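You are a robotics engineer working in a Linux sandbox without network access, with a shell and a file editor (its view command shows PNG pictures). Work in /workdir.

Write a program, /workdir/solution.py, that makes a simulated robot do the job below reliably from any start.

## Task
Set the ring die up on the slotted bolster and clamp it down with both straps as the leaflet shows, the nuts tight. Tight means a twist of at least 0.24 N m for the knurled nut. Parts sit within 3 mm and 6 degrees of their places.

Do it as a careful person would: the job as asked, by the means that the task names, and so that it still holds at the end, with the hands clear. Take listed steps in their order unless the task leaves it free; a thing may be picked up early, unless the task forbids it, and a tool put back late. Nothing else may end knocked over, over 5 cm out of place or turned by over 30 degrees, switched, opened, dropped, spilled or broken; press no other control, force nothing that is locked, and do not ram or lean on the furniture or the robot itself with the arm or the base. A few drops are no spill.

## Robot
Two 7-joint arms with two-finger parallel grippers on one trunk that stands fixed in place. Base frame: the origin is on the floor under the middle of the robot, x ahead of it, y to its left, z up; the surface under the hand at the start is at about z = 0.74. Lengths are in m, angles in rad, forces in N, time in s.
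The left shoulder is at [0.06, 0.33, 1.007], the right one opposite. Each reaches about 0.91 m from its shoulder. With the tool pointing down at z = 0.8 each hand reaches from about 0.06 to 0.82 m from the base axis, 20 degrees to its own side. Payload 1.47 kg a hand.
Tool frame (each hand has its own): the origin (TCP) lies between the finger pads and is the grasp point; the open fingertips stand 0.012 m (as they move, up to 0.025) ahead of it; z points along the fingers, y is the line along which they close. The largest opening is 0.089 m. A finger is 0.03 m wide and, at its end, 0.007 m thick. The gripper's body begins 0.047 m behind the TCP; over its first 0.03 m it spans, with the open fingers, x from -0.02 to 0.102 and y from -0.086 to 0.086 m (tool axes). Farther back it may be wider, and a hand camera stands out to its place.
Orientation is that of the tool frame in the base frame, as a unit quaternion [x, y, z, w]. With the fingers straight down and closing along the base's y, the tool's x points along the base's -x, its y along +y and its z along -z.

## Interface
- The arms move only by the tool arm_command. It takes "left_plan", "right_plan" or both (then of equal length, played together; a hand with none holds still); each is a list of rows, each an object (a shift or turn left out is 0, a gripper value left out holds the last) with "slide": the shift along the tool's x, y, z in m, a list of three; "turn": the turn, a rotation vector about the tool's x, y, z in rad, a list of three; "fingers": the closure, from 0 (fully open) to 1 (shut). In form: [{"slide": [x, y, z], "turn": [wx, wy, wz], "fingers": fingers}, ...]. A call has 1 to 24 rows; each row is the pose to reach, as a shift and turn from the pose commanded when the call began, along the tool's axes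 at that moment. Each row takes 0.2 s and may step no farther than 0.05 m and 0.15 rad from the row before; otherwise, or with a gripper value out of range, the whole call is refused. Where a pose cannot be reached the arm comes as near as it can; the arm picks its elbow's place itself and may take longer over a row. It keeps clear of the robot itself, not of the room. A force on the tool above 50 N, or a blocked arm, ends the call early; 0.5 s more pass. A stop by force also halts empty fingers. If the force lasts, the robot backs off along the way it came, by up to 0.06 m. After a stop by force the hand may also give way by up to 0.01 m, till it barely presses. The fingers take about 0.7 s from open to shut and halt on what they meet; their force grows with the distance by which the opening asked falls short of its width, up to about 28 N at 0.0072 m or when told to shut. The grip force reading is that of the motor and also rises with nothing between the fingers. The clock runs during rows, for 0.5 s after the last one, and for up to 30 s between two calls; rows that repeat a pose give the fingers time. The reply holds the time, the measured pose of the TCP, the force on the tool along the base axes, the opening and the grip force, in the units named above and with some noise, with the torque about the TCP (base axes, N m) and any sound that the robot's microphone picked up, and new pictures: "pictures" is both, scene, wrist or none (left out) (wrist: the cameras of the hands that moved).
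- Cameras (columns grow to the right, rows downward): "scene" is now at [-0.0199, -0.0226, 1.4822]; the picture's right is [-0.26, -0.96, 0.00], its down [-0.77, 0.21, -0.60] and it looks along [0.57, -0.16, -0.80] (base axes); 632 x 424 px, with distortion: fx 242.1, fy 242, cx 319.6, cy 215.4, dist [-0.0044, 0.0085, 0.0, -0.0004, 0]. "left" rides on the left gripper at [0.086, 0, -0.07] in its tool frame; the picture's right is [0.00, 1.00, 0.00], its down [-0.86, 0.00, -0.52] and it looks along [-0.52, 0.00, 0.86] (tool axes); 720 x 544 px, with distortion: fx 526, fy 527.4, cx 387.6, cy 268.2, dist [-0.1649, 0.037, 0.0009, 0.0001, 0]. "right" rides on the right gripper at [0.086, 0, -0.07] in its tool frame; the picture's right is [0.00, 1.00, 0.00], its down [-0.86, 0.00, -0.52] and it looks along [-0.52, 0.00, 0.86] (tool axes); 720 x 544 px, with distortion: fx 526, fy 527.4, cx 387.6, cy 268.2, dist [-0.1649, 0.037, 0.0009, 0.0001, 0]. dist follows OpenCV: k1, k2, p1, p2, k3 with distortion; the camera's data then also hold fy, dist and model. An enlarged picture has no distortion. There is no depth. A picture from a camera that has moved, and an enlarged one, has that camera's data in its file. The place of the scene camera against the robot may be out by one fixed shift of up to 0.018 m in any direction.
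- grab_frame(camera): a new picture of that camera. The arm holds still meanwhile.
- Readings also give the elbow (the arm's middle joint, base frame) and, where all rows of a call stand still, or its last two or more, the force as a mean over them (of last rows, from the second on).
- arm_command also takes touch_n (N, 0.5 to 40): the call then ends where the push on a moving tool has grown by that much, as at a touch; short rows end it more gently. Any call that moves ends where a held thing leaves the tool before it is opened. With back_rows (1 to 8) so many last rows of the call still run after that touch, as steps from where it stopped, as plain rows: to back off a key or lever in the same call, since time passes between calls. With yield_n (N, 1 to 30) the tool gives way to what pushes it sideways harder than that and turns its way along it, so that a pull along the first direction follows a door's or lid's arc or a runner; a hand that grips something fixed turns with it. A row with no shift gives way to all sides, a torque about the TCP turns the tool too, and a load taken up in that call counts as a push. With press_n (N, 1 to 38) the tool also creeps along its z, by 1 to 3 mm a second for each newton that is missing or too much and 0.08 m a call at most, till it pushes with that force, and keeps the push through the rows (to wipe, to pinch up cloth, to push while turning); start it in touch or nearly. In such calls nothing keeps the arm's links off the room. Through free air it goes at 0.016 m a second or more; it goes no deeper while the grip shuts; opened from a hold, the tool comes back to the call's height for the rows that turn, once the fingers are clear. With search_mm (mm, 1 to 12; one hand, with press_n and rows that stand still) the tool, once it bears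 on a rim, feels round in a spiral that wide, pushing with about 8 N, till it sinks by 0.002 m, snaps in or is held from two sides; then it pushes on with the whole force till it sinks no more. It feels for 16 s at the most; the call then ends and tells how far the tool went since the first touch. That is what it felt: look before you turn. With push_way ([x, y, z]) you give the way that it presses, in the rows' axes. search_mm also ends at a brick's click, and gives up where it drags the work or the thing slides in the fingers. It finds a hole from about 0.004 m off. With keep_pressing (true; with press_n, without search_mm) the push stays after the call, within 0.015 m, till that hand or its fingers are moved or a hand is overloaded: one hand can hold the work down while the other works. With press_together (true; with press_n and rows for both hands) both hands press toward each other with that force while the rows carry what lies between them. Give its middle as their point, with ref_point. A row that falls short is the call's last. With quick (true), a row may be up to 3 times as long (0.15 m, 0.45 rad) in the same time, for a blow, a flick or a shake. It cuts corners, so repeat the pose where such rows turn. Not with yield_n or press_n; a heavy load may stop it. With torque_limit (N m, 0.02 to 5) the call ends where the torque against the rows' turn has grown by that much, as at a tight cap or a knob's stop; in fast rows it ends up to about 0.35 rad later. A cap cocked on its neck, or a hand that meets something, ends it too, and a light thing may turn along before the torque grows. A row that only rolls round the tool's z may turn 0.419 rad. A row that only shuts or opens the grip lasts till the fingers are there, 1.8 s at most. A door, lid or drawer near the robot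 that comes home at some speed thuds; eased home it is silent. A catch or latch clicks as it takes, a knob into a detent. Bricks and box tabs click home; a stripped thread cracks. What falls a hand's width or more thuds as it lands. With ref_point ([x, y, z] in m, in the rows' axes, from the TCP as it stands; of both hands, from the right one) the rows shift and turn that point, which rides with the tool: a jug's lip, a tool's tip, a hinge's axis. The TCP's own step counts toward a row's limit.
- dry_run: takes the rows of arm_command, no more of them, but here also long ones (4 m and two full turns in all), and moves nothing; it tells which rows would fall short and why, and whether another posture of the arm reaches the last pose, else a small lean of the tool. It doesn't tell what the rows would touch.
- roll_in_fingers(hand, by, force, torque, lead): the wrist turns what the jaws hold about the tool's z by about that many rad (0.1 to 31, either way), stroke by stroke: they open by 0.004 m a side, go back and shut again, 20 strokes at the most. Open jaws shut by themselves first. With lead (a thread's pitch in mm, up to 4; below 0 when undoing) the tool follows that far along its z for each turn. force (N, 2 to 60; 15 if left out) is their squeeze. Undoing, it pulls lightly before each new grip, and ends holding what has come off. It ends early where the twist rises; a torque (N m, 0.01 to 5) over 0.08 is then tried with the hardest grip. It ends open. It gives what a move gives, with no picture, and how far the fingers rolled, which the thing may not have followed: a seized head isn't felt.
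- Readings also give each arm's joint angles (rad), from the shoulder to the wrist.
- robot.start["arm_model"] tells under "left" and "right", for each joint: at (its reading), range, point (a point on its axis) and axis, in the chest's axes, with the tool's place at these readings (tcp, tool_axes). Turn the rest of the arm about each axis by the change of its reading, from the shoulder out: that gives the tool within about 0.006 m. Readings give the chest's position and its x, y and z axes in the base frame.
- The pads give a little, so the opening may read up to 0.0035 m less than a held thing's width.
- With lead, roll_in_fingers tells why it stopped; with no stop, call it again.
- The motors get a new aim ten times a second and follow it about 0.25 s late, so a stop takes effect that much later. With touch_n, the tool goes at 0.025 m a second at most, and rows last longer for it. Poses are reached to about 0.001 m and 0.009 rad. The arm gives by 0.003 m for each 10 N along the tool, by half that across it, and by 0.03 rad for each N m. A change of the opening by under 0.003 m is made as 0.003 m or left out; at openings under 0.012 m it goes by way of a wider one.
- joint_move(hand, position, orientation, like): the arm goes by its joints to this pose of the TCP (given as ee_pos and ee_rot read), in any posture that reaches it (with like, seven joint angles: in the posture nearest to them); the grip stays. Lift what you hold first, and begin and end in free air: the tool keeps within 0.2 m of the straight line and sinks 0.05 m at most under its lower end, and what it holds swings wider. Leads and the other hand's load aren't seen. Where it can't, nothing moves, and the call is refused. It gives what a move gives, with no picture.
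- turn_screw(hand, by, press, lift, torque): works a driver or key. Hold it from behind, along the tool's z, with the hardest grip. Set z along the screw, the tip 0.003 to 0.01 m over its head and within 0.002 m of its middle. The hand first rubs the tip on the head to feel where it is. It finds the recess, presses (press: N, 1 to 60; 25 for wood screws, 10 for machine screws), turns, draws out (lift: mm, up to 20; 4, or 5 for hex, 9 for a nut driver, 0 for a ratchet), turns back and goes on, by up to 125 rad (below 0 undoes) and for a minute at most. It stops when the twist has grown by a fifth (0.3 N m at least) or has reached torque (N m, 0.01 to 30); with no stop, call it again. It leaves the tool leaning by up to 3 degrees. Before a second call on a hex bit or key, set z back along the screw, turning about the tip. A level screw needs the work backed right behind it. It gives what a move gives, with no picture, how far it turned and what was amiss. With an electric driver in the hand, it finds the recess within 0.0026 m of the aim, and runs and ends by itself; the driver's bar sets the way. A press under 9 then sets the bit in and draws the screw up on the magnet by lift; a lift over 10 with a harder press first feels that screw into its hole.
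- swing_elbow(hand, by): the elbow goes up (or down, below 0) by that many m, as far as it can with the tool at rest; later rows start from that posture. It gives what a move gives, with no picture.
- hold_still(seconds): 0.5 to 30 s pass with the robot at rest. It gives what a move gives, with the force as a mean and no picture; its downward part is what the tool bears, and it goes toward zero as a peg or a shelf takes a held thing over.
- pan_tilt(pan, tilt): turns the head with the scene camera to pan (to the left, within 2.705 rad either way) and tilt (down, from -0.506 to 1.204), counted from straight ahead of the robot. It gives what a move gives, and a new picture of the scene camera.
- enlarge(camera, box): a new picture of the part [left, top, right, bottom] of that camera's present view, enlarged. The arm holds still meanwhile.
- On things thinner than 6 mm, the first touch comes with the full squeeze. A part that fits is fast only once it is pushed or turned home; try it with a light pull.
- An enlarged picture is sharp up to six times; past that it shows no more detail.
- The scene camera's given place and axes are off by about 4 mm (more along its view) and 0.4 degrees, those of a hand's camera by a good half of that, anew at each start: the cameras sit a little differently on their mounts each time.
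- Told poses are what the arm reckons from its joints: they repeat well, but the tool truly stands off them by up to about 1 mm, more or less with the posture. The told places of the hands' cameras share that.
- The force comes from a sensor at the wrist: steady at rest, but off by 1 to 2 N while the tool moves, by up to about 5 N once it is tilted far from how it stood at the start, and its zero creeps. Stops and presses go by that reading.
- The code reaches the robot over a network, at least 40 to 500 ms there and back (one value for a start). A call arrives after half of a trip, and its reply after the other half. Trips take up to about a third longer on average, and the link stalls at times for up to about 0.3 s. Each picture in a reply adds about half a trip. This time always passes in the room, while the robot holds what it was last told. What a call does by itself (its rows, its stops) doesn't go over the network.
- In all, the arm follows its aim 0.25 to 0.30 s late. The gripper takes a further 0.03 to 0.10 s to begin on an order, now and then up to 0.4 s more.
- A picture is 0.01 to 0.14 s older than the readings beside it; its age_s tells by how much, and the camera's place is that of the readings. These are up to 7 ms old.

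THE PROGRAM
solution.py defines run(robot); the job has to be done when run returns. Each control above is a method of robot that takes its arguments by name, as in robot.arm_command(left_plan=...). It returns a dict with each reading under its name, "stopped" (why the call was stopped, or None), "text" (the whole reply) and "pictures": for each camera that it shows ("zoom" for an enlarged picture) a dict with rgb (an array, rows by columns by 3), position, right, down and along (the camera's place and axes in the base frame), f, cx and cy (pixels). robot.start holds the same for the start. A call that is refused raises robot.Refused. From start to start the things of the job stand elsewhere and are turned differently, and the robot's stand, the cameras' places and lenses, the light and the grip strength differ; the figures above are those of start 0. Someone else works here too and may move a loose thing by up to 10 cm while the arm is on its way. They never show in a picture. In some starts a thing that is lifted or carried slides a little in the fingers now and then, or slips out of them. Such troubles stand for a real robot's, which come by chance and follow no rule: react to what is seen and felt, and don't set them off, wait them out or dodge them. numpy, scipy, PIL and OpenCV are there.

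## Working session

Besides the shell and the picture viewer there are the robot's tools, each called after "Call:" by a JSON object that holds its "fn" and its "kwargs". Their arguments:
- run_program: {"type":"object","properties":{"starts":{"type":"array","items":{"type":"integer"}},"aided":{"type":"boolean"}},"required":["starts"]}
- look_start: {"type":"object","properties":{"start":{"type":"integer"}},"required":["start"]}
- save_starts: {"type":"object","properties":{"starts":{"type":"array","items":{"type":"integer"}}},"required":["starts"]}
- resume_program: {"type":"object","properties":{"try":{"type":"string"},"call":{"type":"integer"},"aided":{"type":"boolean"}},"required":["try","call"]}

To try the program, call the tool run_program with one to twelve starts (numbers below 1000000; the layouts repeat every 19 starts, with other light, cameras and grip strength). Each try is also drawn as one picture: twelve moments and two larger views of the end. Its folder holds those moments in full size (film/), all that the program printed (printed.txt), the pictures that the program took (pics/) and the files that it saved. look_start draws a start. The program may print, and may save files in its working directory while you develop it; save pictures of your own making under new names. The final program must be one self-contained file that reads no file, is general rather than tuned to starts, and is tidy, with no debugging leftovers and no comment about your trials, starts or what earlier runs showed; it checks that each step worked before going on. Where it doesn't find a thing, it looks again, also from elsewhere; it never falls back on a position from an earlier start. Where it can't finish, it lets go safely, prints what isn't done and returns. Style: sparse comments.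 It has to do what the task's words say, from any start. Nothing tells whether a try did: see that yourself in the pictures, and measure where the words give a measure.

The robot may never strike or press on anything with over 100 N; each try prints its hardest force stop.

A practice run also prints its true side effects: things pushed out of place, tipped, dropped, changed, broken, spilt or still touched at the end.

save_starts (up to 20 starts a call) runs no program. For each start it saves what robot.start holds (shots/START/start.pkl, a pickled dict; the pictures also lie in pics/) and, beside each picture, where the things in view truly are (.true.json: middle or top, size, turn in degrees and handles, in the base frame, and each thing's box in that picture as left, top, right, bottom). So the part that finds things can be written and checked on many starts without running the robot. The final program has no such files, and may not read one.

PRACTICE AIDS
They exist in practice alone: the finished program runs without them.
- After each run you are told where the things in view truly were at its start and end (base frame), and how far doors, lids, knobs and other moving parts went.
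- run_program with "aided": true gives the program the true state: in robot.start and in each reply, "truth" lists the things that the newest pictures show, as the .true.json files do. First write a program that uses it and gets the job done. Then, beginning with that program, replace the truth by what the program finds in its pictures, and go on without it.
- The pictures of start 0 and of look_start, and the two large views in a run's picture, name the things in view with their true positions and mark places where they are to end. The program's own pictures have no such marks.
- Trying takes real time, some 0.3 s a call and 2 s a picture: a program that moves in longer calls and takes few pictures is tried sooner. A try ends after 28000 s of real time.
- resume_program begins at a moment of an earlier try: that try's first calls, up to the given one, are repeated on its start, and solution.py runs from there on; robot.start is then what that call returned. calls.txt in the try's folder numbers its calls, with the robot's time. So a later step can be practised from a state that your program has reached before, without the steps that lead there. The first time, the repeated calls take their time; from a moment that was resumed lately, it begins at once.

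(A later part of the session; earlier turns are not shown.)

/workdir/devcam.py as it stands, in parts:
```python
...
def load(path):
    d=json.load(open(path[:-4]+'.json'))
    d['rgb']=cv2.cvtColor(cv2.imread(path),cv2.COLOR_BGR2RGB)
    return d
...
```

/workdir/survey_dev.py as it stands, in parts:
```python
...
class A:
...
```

View /workdir/dbg/m1.png

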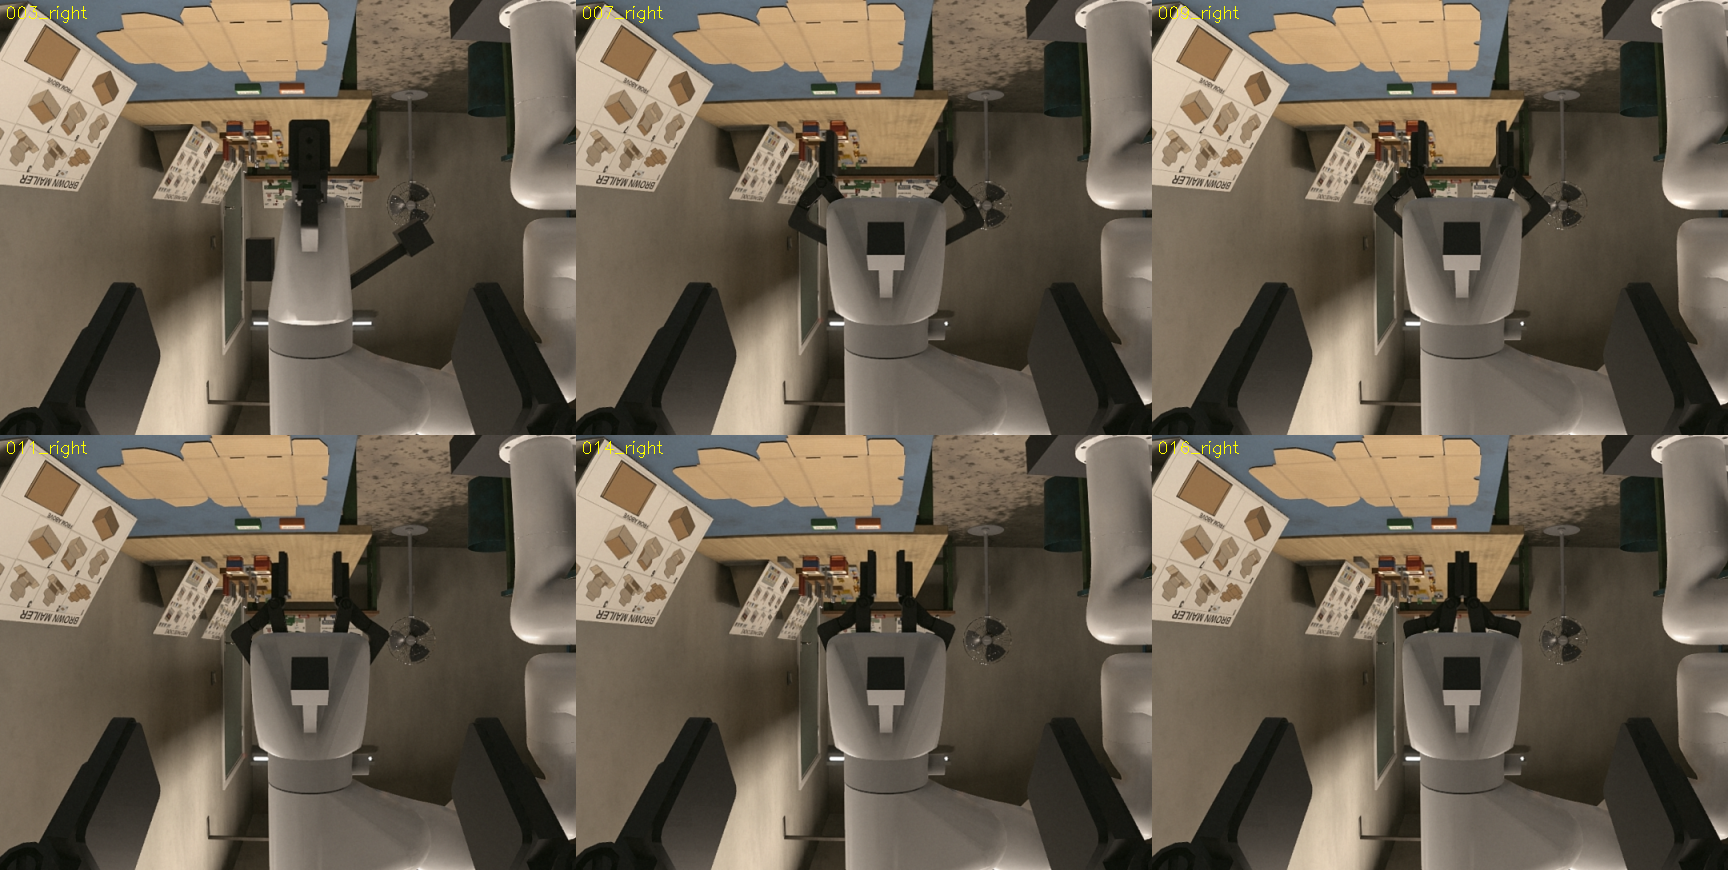

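```bash
cd /workdir
mkdir -p src; cat > src/a_geom.py <<'EOF'
"""Set the ring die up on the slotted bolster and clamp it with both straps."""
from functools import lru_cache

import cv2
import numpy as np
from scipy.spatial.transform import Rotation

MM = 1e-3
PI = np.pi


# ---------------------------------------------------------------- frames

def wrap(angle, period=2 * PI):
    return (angle + period / 2) % period - period / 2


def frame(position=(0, 0, 0), turn=(0, 0, 0)):
    T = np.eye(4)
    T[:3, :3] = cv2.Rodrigues(np.asarray(turn, float))[0]
    T[:3, 3] = position
    return T


def level(position, yaw=0.0):
    return frame(position, (0, 0, yaw))


def inverse(T):
    out = np.eye(4)
    out[:3, :3] = T[:3, :3].T
    out[:3, 3] = -T[:3, :3].T @ T[:3, 3]
    return out


def apply(T, points):
    return np.asarray(points, float) @ T[:3, :3].T + T[:3, 3]


def turn_of(T):
    return Rotation.from_matrix(T[:3, :3]).as_rotvec()


def yaw_of(T):
    return np.arctan2(T[1, 0], T[0, 0])


def shifted(T, by):
    return frame(by) @ T


def raised(T, by):
    return shifted(T, (0, 0, by))


def apart(A, B):
    return np.linalg.norm(A[:2, 3] - B[:2, 3])


def unit(v):
    return v / (np.linalg.norm(v, axis=-1, keepdims=True) + 1e-12)


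# ---------------------------------------------------------------- shapes (given in mm, kept in m)

def oblong(length, width, corner=0.0, at=(0, 0)):
    a, b, c = length / 2, width / 2, corner
    half = [(a, c - b), (a, b - c), (a - c, b), (c - a, b)] if c else [(a, -b), (a, b)]
    return np.vstack([half, -np.array(half)]) + at


def circle(radius, at=(0, 0), stretch=0.0):
    angle = (np.arange(24) + 0.5) * PI / 12
    points = 1.006 * radius * np.c_[np.cos(angle), np.sin(angle)]
    points[:, 0] += stretch * np.sign(points[:, 0])
    return points + at


def sides(outline):
    ahead = np.roll(outline, -1, 0)
    along = unit(ahead - outline)
    return zip(outline, ahead, np.c_[along[:, 1], -along[:, 0]])


class Shape:
    """Convex blocks and the edges that a camera sees of them."""

    def __init__(self, spacing=2.5):
        self.spacing = spacing
        self.edges = np.zeros((0, 12))  # point, tangent and the normals of the two faces that meet
        self.blocks = []  # (corners, face normals, face offsets)
        self.barrels = []  # (radius, low, high) round the z axis

    def line(self, a, b, face, other=None):
        a, b = np.asarray(a, float), np.asarray(b, float)
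        count = max(1, round(np.linalg.norm(b - a) / self.spacing))
        points = a + np.outer((np.arange(count) + 0.5) / count, b - a)
        rest = np.r_[unit(b - a), face, face if other is None else other]
        self.edges = np.vstack([self.edges, np.c_[points * MM, np.tile(rest, (count, 1))]])
        return self

    def rim(self, outline, z, facing=1):
        for a, b, _ in sides(outline):
            self.line((*a, z), (*b, z), (0, 0, facing))
        return self

    def bore(self, outline, height):
        return self.rim(outline, height).rim(outline, 0, -1)

    def block(self, outline, low, high):
        normals = np.array([(*n, 0) for _, _, n in sides(outline)] + [(0, 0, 1), (0, 0, -1)])
        corners = np.array([(*p, z) for p in outline for z in (low, high)]) * MM
        self.blocks.append((corners, normals, (corners @ normals.T).max(0)))
        return self

    def prism(self, outline, low, high, bevel):
        inset = bevel / 2
        faces = list(sides(outline))
        for k, (a, b, n) in enumerate(faces):
            for z, facing in ((high - inset, 1), (low + inset, -1)):
                self.line((*(a - inset * n), z), (*(b - inset * n), z), (0, 0, facing), (*n, 0))
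            if len(faces) == 4:
                m = faces[k - 1][2]
                corner = a - inset * (n + m)
                self.line((*corner, low + 1), (*corner, high - 1), (*n, 0), (*m, 0))
        return self.block(outline, low, high)

    def barrel(self, radius, low, high, bevel):
        self.barrels.append((radius * MM, low * MM, (high - bevel) * MM))
        return self.prism(circle(radius), low, high, bevel)

    @property
    def corners(self):
        return np.vstack([corners for corners, _, _ in self.blocks])

    def seen_from(self, eye):
        """Points and tangents of the edges that show from a place in the shape's own frame."""
        e = self.edges
        view = unit(eye - e[:, :3])
        shows = np.maximum((view * e[:, 6:9]).sum(1), (view * e[:, 9:]).sum(1)) > 0.15
        found = [e[shows, :6]]
        distance = np.hypot(eye[0], eye[1])
        for radius, low, high in self.barrels:
            z = np.arange(low + MM, high - 0.5 * MM, self.spacing * MM)
            if distance > max(1.5 * radius, 0.15 * abs(eye[2])):
                for sign in (1, -1):
                    angle = np.arctan2(eye[1], eye[0]) + sign * np.arccos(radius / distance)
                    rows = np.tile([radius * np.cos(angle), radius * np.sin(angle), 0, 0, 0, 1], (len(z), 1))
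                    rows[:, 2] = z
                    found.append(rows)
        found = np.vstack(found)
        found = found[~self.hides(eye, found[:, :3], -1.2 * MM)]
        return found[:, :3], found[:, 3:]

    def hides(self, eye, points, margin):
        hidden = np.zeros(len(points), bool)
        for _, normals, offsets in self.blocks:
            room = offsets + margin - normals @ eye
            rate = (points - eye) @ normals.T + 1e-12
            enter = np.where(rate < 0, room / rate, 0).max(1)
            leave = np.where(rate > 0, room / rate, 1).min(1)
            hidden |= np.maximum(enter, 0) < np.minimum(leave, 1)
        return hidden


TOP = 28  # the bolster's top over the bench
LINE = 9  # the set-up's middle line behind the bolster's middle
SLOT, POCKET, FLOOR, MOUTH = 72, 106, 8, -43
DOWELS = ((20, 19), (-20, -19))


def bolster_shape():
    shape = Shape(3.0).block(oblong(252, 110), 0, TOP)
    outline = [(126, 55), (-126, 55), (-126, -55)]
    for x in (-SLOT, SLOT):
        wall = [(11.4, -55), (11.4, -29), (5.4, -23), (5.4, 14.4)]
        outline += [(x - u, v) for u, v in wall] + [(x + u, v) for u, v in wall[::-1]]
    shape.rim(np.array(outline + [(126, -55)], float), TOP)
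    for x in (-POCKET, POCKET):
        shape.rim(oblong(25.6, 37.6, at=(x, LINE)), TOP)
    for x, y in DOWELS:
        shape.block(circle(3, (x, y + LINE)), TOP, TOP + 12)
        shape.rim(circle(2.2, (x, y + LINE))[::2], TOP + 12)
    return shape


def holder_shape():
    shape = Shape().prism(oblong(84, 56), 0, 18, 0.5).bore(circle(15.6), 18)
    for at in DOWELS:
        shape.bore(circle(3.6, at)[::2], 18)
    return shape


SHAPES = {
    'bolster': bolster_shape(),
    'bolt': Shape(2.0).prism(oblong(22, 22, 2), 0, 9, 0.7).barrel(5, 9, 72, 1.6),
    'holder': holder_shape(),
    'die': Shape().barrel(15, 0, 28, 1.0).bore(circle(6.2), 28),
    'heel': Shape(2.0).prism(oblong(24, 36), 0, 21, 1.0),
    'strap': Shape().prism(oblong(84, 30, 5), 0, 12, 0.7).bore(circle(6.1, stretch=1.5), 12),
    'washer': Shape().barrel(13, 0, 8, 0.6).bore(circle(5.75), 8),
    'nut': Shape().barrel(16.5, 0, 18, 0.3).bore(circle(5.4), 18),
}
HEIGHT = {kind: shape.corners[:, 2].max() for kind, shape in SHAPES.items()}
SYMMETRY = {'bolster': 2 * PI, 'bolt': PI / 2, 'holder': PI, 'heel': PI, 'strap': PI, 'die': 0, 'washer': 0, 'nut': 0}
EOF
cat > src/b_cam.py <<'EOF'


# ---------------------------------------------------------------- pictures

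def tip_depth(gap):
    """How far the fingertips stand ahead of the TCP: the fingers swing on links."""
    return np.sqrt(0.055 ** 2 - (gap / 2 - 0.009) ** 2) - 0.030


def finger_shape(gap):
    shape, tip, inner = Shape(), tip_depth(gap) / MM, gap / MM / 2
    for sign in (1, -1):
        shape.block(oblong(32, 8, at=(0, sign * (inner + 4))), tip - 9, tip)
        shape.block(oblong(32, 14, at=(0, sign * (inner + 7))), tip - 50, tip - 8)
        shape.block(oblong(20, 45, at=(0, sign * (inner + 24))), tip - 80, tip - 42)
    return shape


class View:
    """A hand camera's picture, with the place from which it was taken."""

    def __init__(self, picture, tool, gap, mount=np.eye(4)):
        self.told = frame(picture['position'])
        axes = np.array([picture['right'], picture['down'], picture['along']], float).T
        self.told[:3, :3] = Rotation.from_matrix(axes).as_matrix()
        self.pose = self.told @ mount
        self.focal = np.array([picture['f'], picture.get('fy', picture['f'])])
        self.centre = np.array([picture['cx'], picture['cy']])
        self.dist = np.asarray(picture.get('dist', np.zeros(5)), float)
        self.tool = tool
        self.fingers = finger_shape(gap), tool
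        rgb = cv2.GaussianBlur(np.asarray(picture['rgb'], np.float32), (0, 0), 0.7)
        self.size = np.array(rgb.shape[1::-1])
        self.image = np.log(rgb + 12)

    @property
    def eye(self):
        return self.pose[:3, 3]

    def project(self, points, pose=None):
        q = apply(inverse(self.pose if pose is None else pose), points)
        depth = np.maximum(q[..., 2], 1e-3)
        x, y = q[..., 0] / depth, q[..., 1] / depth
        r2 = np.minimum(x * x + y * y, 2.0)
        k1, k2, p1, p2, k3 = self.dist
        gain = 1 + r2 * (k1 + r2 * (k2 + r2 * k3))
        u = x * gain + 2 * p1 * x * y + p2 * (r2 + 2 * x * x)
        v = y * gain + 2 * p2 * x * y + p1 * (r2 + 2 * y * y)
        return np.stack([u, v], -1) * self.focal + self.centre

    def inside(self, pixels, border=3):
        return ((pixels > border) & (pixels < self.size - 1 - border)).all(-1)

    def sample(self, pixels, image=None):
        pixels = pixels.astype(np.float32)
        return cv2.remap(self.image if image is None else image, pixels[..., 0], pixels[..., 1],
                         cv2.INTER_LINEAR, borderMode=cv2.BORDER_REPLICATE)

    def shows(self, points, covers=()):
        clear = self.inside(self.project(points))
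        for shape, pose in (self.fingers, *covers):
            back = inverse(pose)
            clear &= ~shape.hides(apply(back, self.eye), apply(back, points), 0.7 * MM)
        return clear

    def cover_mask(self, covers, grow=3):
        mask = np.zeros(self.size[::-1], np.uint8)
        for shape, pose in covers:
            for corners, _, _ in shape.blocks:
                steps = np.linspace(0, 1, 4)[:, None, None]
                points = np.vstack([corners + steps * (np.roll(corners, k, 0) - corners) for k in (1, 2)])
                points = apply(pose, points.reshape(-1, 3))
                points = points[apply(inverse(self.pose), points)[:, 2] > 0.01]
                if len(points):
                    hull = cv2.convexHull(np.clip(self.project(points), -3000, 3000).astype(np.int32))
                    cv2.fillConvexPoly(mask, hull, 1)
        return cv2.dilate(mask, np.ones((2 * grow + 1,) * 2, np.uint8)) > 0

    def scale(self, point):
        """Pixels for each metre at that point."""
        return self.focal[0] / max(apply(inverse(self.pose), point)[2], 0.02)

    def trace(self, shape, pose, reach, covers=()):
        """For each edge point in sight: the nearest step in the picture, across the edge."""
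        points, tangents = shape.seen_from(apply(inverse(pose), self.eye))
        keep = self.shows(apply(pose, points), covers)
        total = max(len(points), 1)
        points, tangents = points[keep], tangents[keep]
        if not len(points):
            return Trace(points, np.zeros((0, 2)), np.zeros((0, 2)), np.zeros(0), np.zeros(0), 0.0)
        pixels = self.project(apply(pose, points))
        along = unit(self.project(apply(pose, points + 1e-4 * tangents)) - pixels)
        across = np.c_[-along[:, 1], along[:, 0]]
        steps = np.arange(-np.ceil(reach) - 1.5, np.ceil(reach) + 1.6, 0.5)
        strips = [self.sample((pixels + t * along)[:, None] + steps[:, None] * across[:, None]) for t in (-1, 0, 1)]
        profile = sum(strips) / 3
        slope = np.linalg.norm(profile[:, 4:] - profile[:, :-4], axis=2)
        slope_along = np.linalg.norm(strips[2] - strips[0], axis=2)[:, 2:-2]
        steps = steps[2:-2]
        peak = np.zeros(slope.shape, bool)
        peak[:, 1:-1] = (slope[:, 1:-1] >= slope[:, :-2]) & (slope[:, 1:-1] > slope[:, 2:])
        merit = np.clip(slope - slope_along, 0, None)
        merit = peak * merit ** 2 / (merit ** 2 + 0.1 ** 2)
        best = (merit * slope ** 0.3 * np.exp(-0.5 * (steps / reach) ** 2)).argmax(1).clip(1, len(steps) - 2)
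        rows = np.arange(len(best))
        a, b, c = (slope[rows, best + k] for k in (-1, 0, 1))
        offset = steps[best] + np.clip(0.25 * (a - c) / (a - 2 * b + c - 1e-9), -0.5, 0.5)
        return Trace(points, pixels + offset[:, None] * across, across, offset, merit[rows, best], len(points) / total)


class Trace:
    def __init__(self, points, pixels, across, offset, weight, share):
        self.points, self.pixels, self.across = points, pixels, across
        self.offset, self.weight, self.share = offset, weight, share

    def miss(self, view, pose, camera=None):
        return ((view.project(apply(pose, self.points), camera) - self.pixels) * self.across).sum(1)

    def support(self, slack):
        if not len(self.weight):
            return 0.0
        return np.mean(np.minimum(1.5 * self.weight, 1) * np.exp(-0.5 * (self.offset / slack) ** 2))


def robust_step(miss, x, weight, spread, slack):
    """One reweighted Gauss-Newton step; spread is how far each unknown may stray from zero."""
    now = miss(x)
    free = np.flatnonzero(spread)
    J = np.array([(miss(x + 1e-5 * np.eye(len(x))[k]) - now) / 1e-5 for k in free]).T
    w = weight / (1 + (now / slack) ** 2) ** 2
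    prior = 1 / spread[free] ** 2
    x = x.copy()
    x[free] -= np.linalg.solve((J.T * w) @ J + np.diag(prior), (J.T * w) @ now + prior * x[free])
    return x


ON_LEVEL = (0.05, 0.05, 0, 0, 0, 0.5)


def fit(view, shape, pose, spread=ON_LEVEL, reach=3 * MM, covers=(), axes=np.eye(4)):
    """Shift and turn a shape (along the given axes) till its edges lie on the picture's.

    Gives the pose, the part of the edges in sight that was found, and the part that is in sight.
    """
    middle = apply(pose, shape.corners.mean(0))
    pivot = axes.copy()
    pivot[:3, 3] = middle
    local = inverse(pivot) @ pose
    scale = view.scale(middle)
    x, spread = np.zeros(6), np.asarray(spread, float)

    def moved(v):
        return pivot @ frame(v[:3], v[3:]) @ local

    for pixels in np.geomspace(max(reach * scale, 2.5), max(0.6 * MM * scale, 1.5), 4):
        trace = view.trace(shape, moved(x), pixels, covers)
        if len(trace.points) < 8:
            return pose, 0.0, trace.share
        for _ in range(2):
            x = robust_step(lambda v: trace.miss(view, moved(v)), x, trace.weight, spread, 0.7 * pixels)
    slack = max(0.5 * MM * scale, 0.9)
    trace = view.trace(shape, moved(x), 2 * slack, covers)
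    return moved(x), trace.support(slack), trace.share
EOF
cat > devlib.py <<'EOF'
import glob, json, os, sys, re
import numpy as np, cv2
def source():
    return ''.join(open(f).read() for f in sorted(glob.glob('/workdir/src/*.py')))
exec(compile(source(),'sol','exec'))
NAMES={'die holder':'holder','ring die':'die','tee bolt':'bolt','heel block':'heel','clamp strap':'strap','thick washer':'washer','knurled nut':'nut','slotted bolster':'bolster'}
def loadpic(path):
    d=json.load(open(path[:-4]+'.json'))
    d['rgb']=cv2.cvtColor(cv2.imread(path),cv2.COLOR_BGR2RGB)
    return d
a_=np.arcsin(0.5173)
CAM=np.eye(4); CAM[:3,:3]=np.array([[0,1,0],[-np.cos(a_),0,-np.sin(a_)],[-np.sin(a_),0,np.cos(a_)]]).T; CAM[:3,3]=(0.0858,0,-0.0707)
def loadview(path,gap=0.089,mount=np.eye(4)):
    d=loadpic(path)
    T=frame(d['position']); T[:3,:3]=np.array([d['right'],d['down'],d['along']]).T
    v=View(d,T@inverse(CAM),gap,mount); v.rgb=d['rgb']; return v
def rundir(s):
    return [d for d in sorted(glob.glob(f'/workdir/runs/00[567]_start{s}'))][0]
def survey(s):
    d=rundir(s)
    views=[loadview(f) for f in sorted(glob.glob(d+'/pics/*_right.png'))[1:]]
    truth=json.load(open(d+'/truth.json'))
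    parts=[]
    for t in truth:
        if t['name'] in NAMES:
            parts.append((NAMES[t['name']],level((*t['centre'][:2],0.74),np.radians(t['yaw']))))
    return views,parts,truth
def draw(im,view,shape,pose,col=(0,255,0),k=1,covers=()):
    P,_=shape.seen_from(apply(inverse(pose),view.eye)); W=apply(pose,P)
    for u in view.project(W[view.shows(W,covers)]):
        cv2.circle(im,tuple(((u+0.5)*k*8-4).astype(int)),6,col,-1,cv2.LINE_AA,3)
    return im
EOF
cat > /tmp/col.py <<'EOF'
import sys; sys.path.insert(0,'/workdir')
from devlib import *
import collections, time
S=collections.defaultdict(list); sup=collections.defaultdict(list)
t0=time.time(); n=0
for s in range(19):
    views,parts,_=survey(s)
    for v in views:
        for kind,T in parts:
            cov=[(SHAPES[k],U) for k,U in parts if U is not T]
            P,q,sh=fit(v,SHAPES[kind],T,covers=cov,reach=4e-3); n+=1
            if sh<0.8: continue
            sup[kind].append((q,apart(P,T)*1000))
            c=SHAPES[kind].blocks[0][0]; top=c[c[:,2]>c[:,2].max()-1e-6]
            pts=top.copy(); pts[:,:2]*=0.75
            col=np.median(v.sample(v.project(apply(P,pts))[None])[0],0)
            out=top.copy(); out[:,:2]+=unit(out[:,:2])*0.03; out[:,2]=0
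            tb=np.median(v.sample(v.project(apply(P,out))[None])[0],0)
            f=lambda c:(c[2]-c[0],c[1]-(c[0]+c[2])/2,c.mean())
            S[kind].append(f(col)+f(col-tb)); S['table'].append(f(tb)+(0,0,0))
print((time.time()-t0)/n)
np.set_printoptions(precision=2,suppress=True,linewidth=200)
for k,v in S.items():
    v=np.array(v); print(k,len(v)); print('  ',' | '.join(str(np.percentile(v[:,i],[0,3,50,97,100])) for i in (0,1,3,5)))
for k,v in sup.items():
    v=np.array(v); print(k,np.percentile(v[:,0],[0,3,10,50,97]),np.percentile(v[:,1],[50,90,100]))
EOF
python3 /tmp/col.py
```

```text
0.010123130379601317
die 49
   [-0.2  -0.17 -0.06  0.11  0.25] | [-0.02 -0.01  0.01  0.03  0.04] | [-0.38 -0.37 -0.3  -0.16 -0.07] | [-0.04  0.08  0.33  0.73  0.9 ]
table 756
   [-0.27  0.08  0.23  0.38  0.48] | [-0.03 -0.01  0.01  0.05  0.12] | [0. 0. 0. 0. 0.] | [0. 0. 0. 0. 0.]
strap 90
   [-0.21 -0.2  -0.08  0.08  0.14] | [-0.03 -0.02  0.    0.05  0.06] | [-0.41 -0.38 -0.32 -0.16 -0.1 ] | [-0.72 -0.65 -0.37  0.07  0.23]
washer 135
   [-0.19 -0.16 -0.04  0.13  0.29] | [-0.01 -0.01  0.01  0.04  0.04] | [-0.36 -0.36 -0.27 -0.12  0.01] | [-0.08  0.12  0.5   0.79  0.86]
nut 98
   [-1.09 -1.07 -0.84 -0.    0.1 ] | [0.   0.02 0.26 0.31 0.32] | [-1.28 -1.26 -1.09 -0.2  -0.16] | [-0.17 -0.14  0.15  0.63  0.74]
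heel 122
   [-1.31 -1.23 -0.91 -0.53 -0.26] | [-0.07 -0.06 -0.01  0.05  0.07] | [-1.43 -1.4  -1.14 -0.65 -0.54] | [0.   0.03 0.11 0.38 0.94]
bolt 116
   [-0.22 -0.16 -0.03  0.13  0.16] | [-0.04 -0.03 -0.    0.05  0.06] | [-0.36 -0.34 -0.24 -0.14 -0.09] | [-0.67 -0.56 -0.33  0.03  0.16]
bolster 88
   [-0.23 -0.21 -0.11  0.08  0.09] | [-0.02 -0.01  0.01  0.04  0.05] | [-0.41 -0.4  -0.36 -0.29 -0.17] | [-0.02  0.06  0.29  0.47  0.49]
holder 58
   [-1.57 -1.51 -0.99 -0.4  -0.38] | [0.05 0.18 0.3  0.51 0.56] | [-1.86 -1.8  -1.2  -0.7  -0.47] | [0.05 0.06 0.2  0.32 0.33]
die [0.17 0.48 0.51 0.62 0.75] [2.37 4.74 5.81]
strap [0.33 0.61 0.67 0.79 0.89] [2.14 4.02 6.85]
washer [0.31 0.6  0.64 0.78 0.88] [1.89 4.04 4.97]
nut [0.33 0.38 0.61 0.72 0.83] [2.05 3.95 7.13]
heel [0.54 0.62 0.66 0.75 0.86] [2.02 3.76 8.32]
bolt [0.28 0.4  0.61 0.73 0.83] [2.04 3.79 6.14]
bolster [0.35 0.39 0.42 0.67 0.89] [1.33 3.34 4.22]
holder [0.23 0.63 0.67 0.78 0.88] [2.11 3.76 4.72]
```

```bash
cd /workdir && ls && cat src/a_geom.py
```

```text
dbg
devcam.py
devlib.py
mont.py
pics
runs
shots
solution.py
src
start0
survey_dev.py
"""Set the ring die up on the slotted bolster and clamp it with both straps."""
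from functools import lru_cache

import cv2
import numpy as np
from scipy.spatial.transform import Rotation

MM = 1e-3
PI = np.pi


# ---------------------------------------------------------------- frames

def wrap(angle, period=2 * PI):
    return (angle + period / 2) % period - period / 2


def frame(position=(0, 0, 0), turn=(0, 0, 0)):
    T = np.eye(4)
    T[:3, :3] = cv2.Rodrigues(np.asarray(turn, float))[0]
    T[:3, 3] = position
    return T


def level(position, yaw=0.0):
    return frame(position, (0, 0, yaw))


def inverse(T):
    out = np.eye(4)
    out[:3, :3] = T[:3, :3].T
    out[:3, 3] = -T[:3, :3].T @ T[:3, 3]
    return out


def apply(T, points):
    return np.asarray(points, float) @ T[:3, :3].T + T[:3, 3]


def turn_of(T):
    return Rotation.from_matrix(T[:3, :3]).as_rotvec()


def yaw_of(T):
    return np.arctan2(T[1, 0], T[0, 0])


def shifted(T, by):
    return frame(by) @ T


def raised(T, by):
    return shifted(T, (0, 0, by))


def apart(A, B):
    return np.linalg.norm(A[:2, 3] - B[:2, 3])


def unit(v):
    return v / (np.linalg.norm(v, axis=-1, keepdims=True) + 1e-12)


# ---------------------------------------------------------------- shapes (given in mm, kept in m)

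def oblong(length, width, corner=0.0, at=(0, 0)):
    a, b, c = length / 2, width / 2, corner
    half = [(a, c - b), (a, b - c), (a - c, b), (c - a, b)] if c else [(a, -b), (a, b)]
    return np.vstack([half, -np.array(half)]) + at


def circle(radius, at=(0, 0), stretch=0.0):
    angle = (np.arange(24) + 0.5) * PI / 12
    points = 1.006 * radius * np.c_[np.cos(angle), np.sin(angle)]
    points[:, 0] += stretch * np.sign(points[:, 0])
    return points + at


def sides(outline):
    ahead = np.roll(outline, -1, 0)
    along = unit(ahead - outline)
    return zip(outline, ahead, np.c_[along[:, 1], -along[:, 0]])


class Shape:
    """Convex blocks and the edges that a camera sees of them."""

    def __init__(self, spacing=2.5):
        self.spacing = spacing
        self.edges = np.zeros((0, 12))  # point, tangent and the normals of the two faces that meet
        self.blocks = []  # (corners, face normals, face offsets)
        self.barrels = []  # (radius, low, high) round the z axis

    def line(self, a, b, face, other=None):
        a, b = np.asarray(a, float), np.asarray(b, float)
        count = max(1, round(np.linalg.norm(b - a) / self.spacing))
        points = a + np.outer((np.arange(count) + 0.5) / count, b - a)
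        rest = np.r_[unit(b - a), face, face if other is None else other]
        self.edges = np.vstack([self.edges, np.c_[points * MM, np.tile(rest, (count, 1))]])
        return self

    def rim(self, outline, z, facing=1):
        for a, b, _ in sides(outline):
            self.line((*a, z), (*b, z), (0, 0, facing))
        return self

    def bore(self, outline, height):
        return self.rim(outline, height).rim(outline, 0, -1)

    def block(self, outline, low, high):
        normals = np.array([(*n, 0) for _, _, n in sides(outline)] + [(0, 0, 1), (0, 0, -1)])
        corners = np.array([(*p, z) for p in outline for z in (low, high)]) * MM
        self.blocks.append((corners, normals, (corners @ normals.T).max(0)))
        return self

    def prism(self, outline, low, high, bevel):
        inset = bevel / 2
        faces = list(sides(outline))
        for k, (a, b, n) in enumerate(faces):
            for z, facing in ((high - inset, 1), (low + inset, -1)):
                self.line((*(a - inset * n), z), (*(b - inset * n), z), (0, 0, facing), (*n, 0))
            if len(faces) == 4:
                m = faces[k - 1][2]
                corner = a - inset * (n + m)
                self.line((*corner, low + 1), (*corner, high - 1), (*n, 0), (*m, 0))
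        return self.block(outline, low, high)

    def barrel(self, radius, low, high, bevel):
        self.barrels.append((radius * MM, low * MM, (high - bevel) * MM))
        return self.prism(circle(radius), low, high, bevel)

    @property
    def corners(self):
        return np.vstack([corners for corners, _, _ in self.blocks])

    def seen_from(self, eye):
        """Points and tangents of the edges that show from a place in the shape's own frame."""
        e = self.edges
        view = unit(eye - e[:, :3])
        shows = np.maximum((view * e[:, 6:9]).sum(1), (view * e[:, 9:]).sum(1)) > 0.15
        found = [e[shows, :6]]
        distance = np.hypot(eye[0], eye[1])
        for radius, low, high in self.barrels:
            z = np.arange(low + MM, high - 0.5 * MM, self.spacing * MM)
            if distance > max(1.5 * radius, 0.15 * abs(eye[2])):
                for sign in (1, -1):
                    angle = np.arctan2(eye[1], eye[0]) + sign * np.arccos(radius / distance)
                    rows = np.tile([radius * np.cos(angle), radius * np.sin(angle), 0, 0, 0, 1], (len(z), 1))
                    rows[:, 2] = z
                    found.append(rows)
        found = np.vstack(found)
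        found = found[~self.hides(eye, found[:, :3], -1.2 * MM)]
        return found[:, :3], found[:, 3:]

    def hides(self, eye, points, margin):
        hidden = np.zeros(len(points), bool)
        for _, normals, offsets in self.blocks:
            room = offsets + margin - normals @ eye
            rate = (points - eye) @ normals.T + 1e-12
            enter = np.where(rate < 0, room / rate, 0).max(1)
            leave = np.where(rate > 0, room / rate, 1).min(1)
            hidden |= np.maximum(enter, 0) < np.minimum(leave, 1)
        return hidden


TOP = 28  # the bolster's top over the bench
LINE = 9  # the set-up's middle line behind the bolster's middle
SLOT, POCKET, FLOOR, MOUTH = 72, 106, 8, -43
DOWELS = ((20, 19), (-20, -19))


def bolster_shape():
    shape = Shape(3.0).block(oblong(252, 110), 0, TOP)
    outline = [(126, 55), (-126, 55), (-126, -55)]
    for x in (-SLOT, SLOT):
        wall = [(11.4, -55), (11.4, -29), (5.4, -23), (5.4, 14.4)]
        outline += [(x - u, v) for u, v in wall] + [(x + u, v) for u, v in wall[::-1]]
    shape.rim(np.array(outline + [(126, -55)], float), TOP)
    for x in (-POCKET, POCKET):
        shape.rim(oblong(25.6, 37.6, at=(x, LINE)), TOP)
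    for x, y in DOWELS:
        shape.block(circle(3, (x, y + LINE)), TOP, TOP + 12)
        shape.rim(circle(2.2, (x, y + LINE))[::2], TOP + 12)
    return shape


def holder_shape():
    shape = Shape().prism(oblong(84, 56), 0, 18, 0.5).bore(circle(15.6), 18)
    for at in DOWELS:
        shape.bore(circle(3.6, at)[::2], 18)
    return shape


SHAPES = {
    'bolster': bolster_shape(),
    'bolt': Shape(2.0).prism(oblong(22, 22, 2), 0, 9, 0.7).barrel(5, 9, 72, 1.6),
    'holder': holder_shape(),
    'die': Shape().barrel(15, 0, 28, 1.0).bore(circle(6.2), 28),
    'heel': Shape(2.0).prism(oblong(24, 36), 0, 21, 1.0),
    'strap': Shape().prism(oblong(84, 30, 5), 0, 12, 0.7).bore(circle(6.1, stretch=1.5), 12),
    'washer': Shape().barrel(13, 0, 8, 0.6).bore(circle(5.75), 8),
    'nut': Shape().barrel(16.5, 0, 18, 0.3).bore(circle(5.4), 18),
}
HEIGHT = {kind: shape.corners[:, 2].max() for kind, shape in SHAPES.items()}
SYMMETRY = {'bolster': 2 * PI, 'bolt': PI / 2, 'holder': PI, 'heel': PI, 'strap': PI, 'die': 0, 'washer': 0, 'nut': 0}
```

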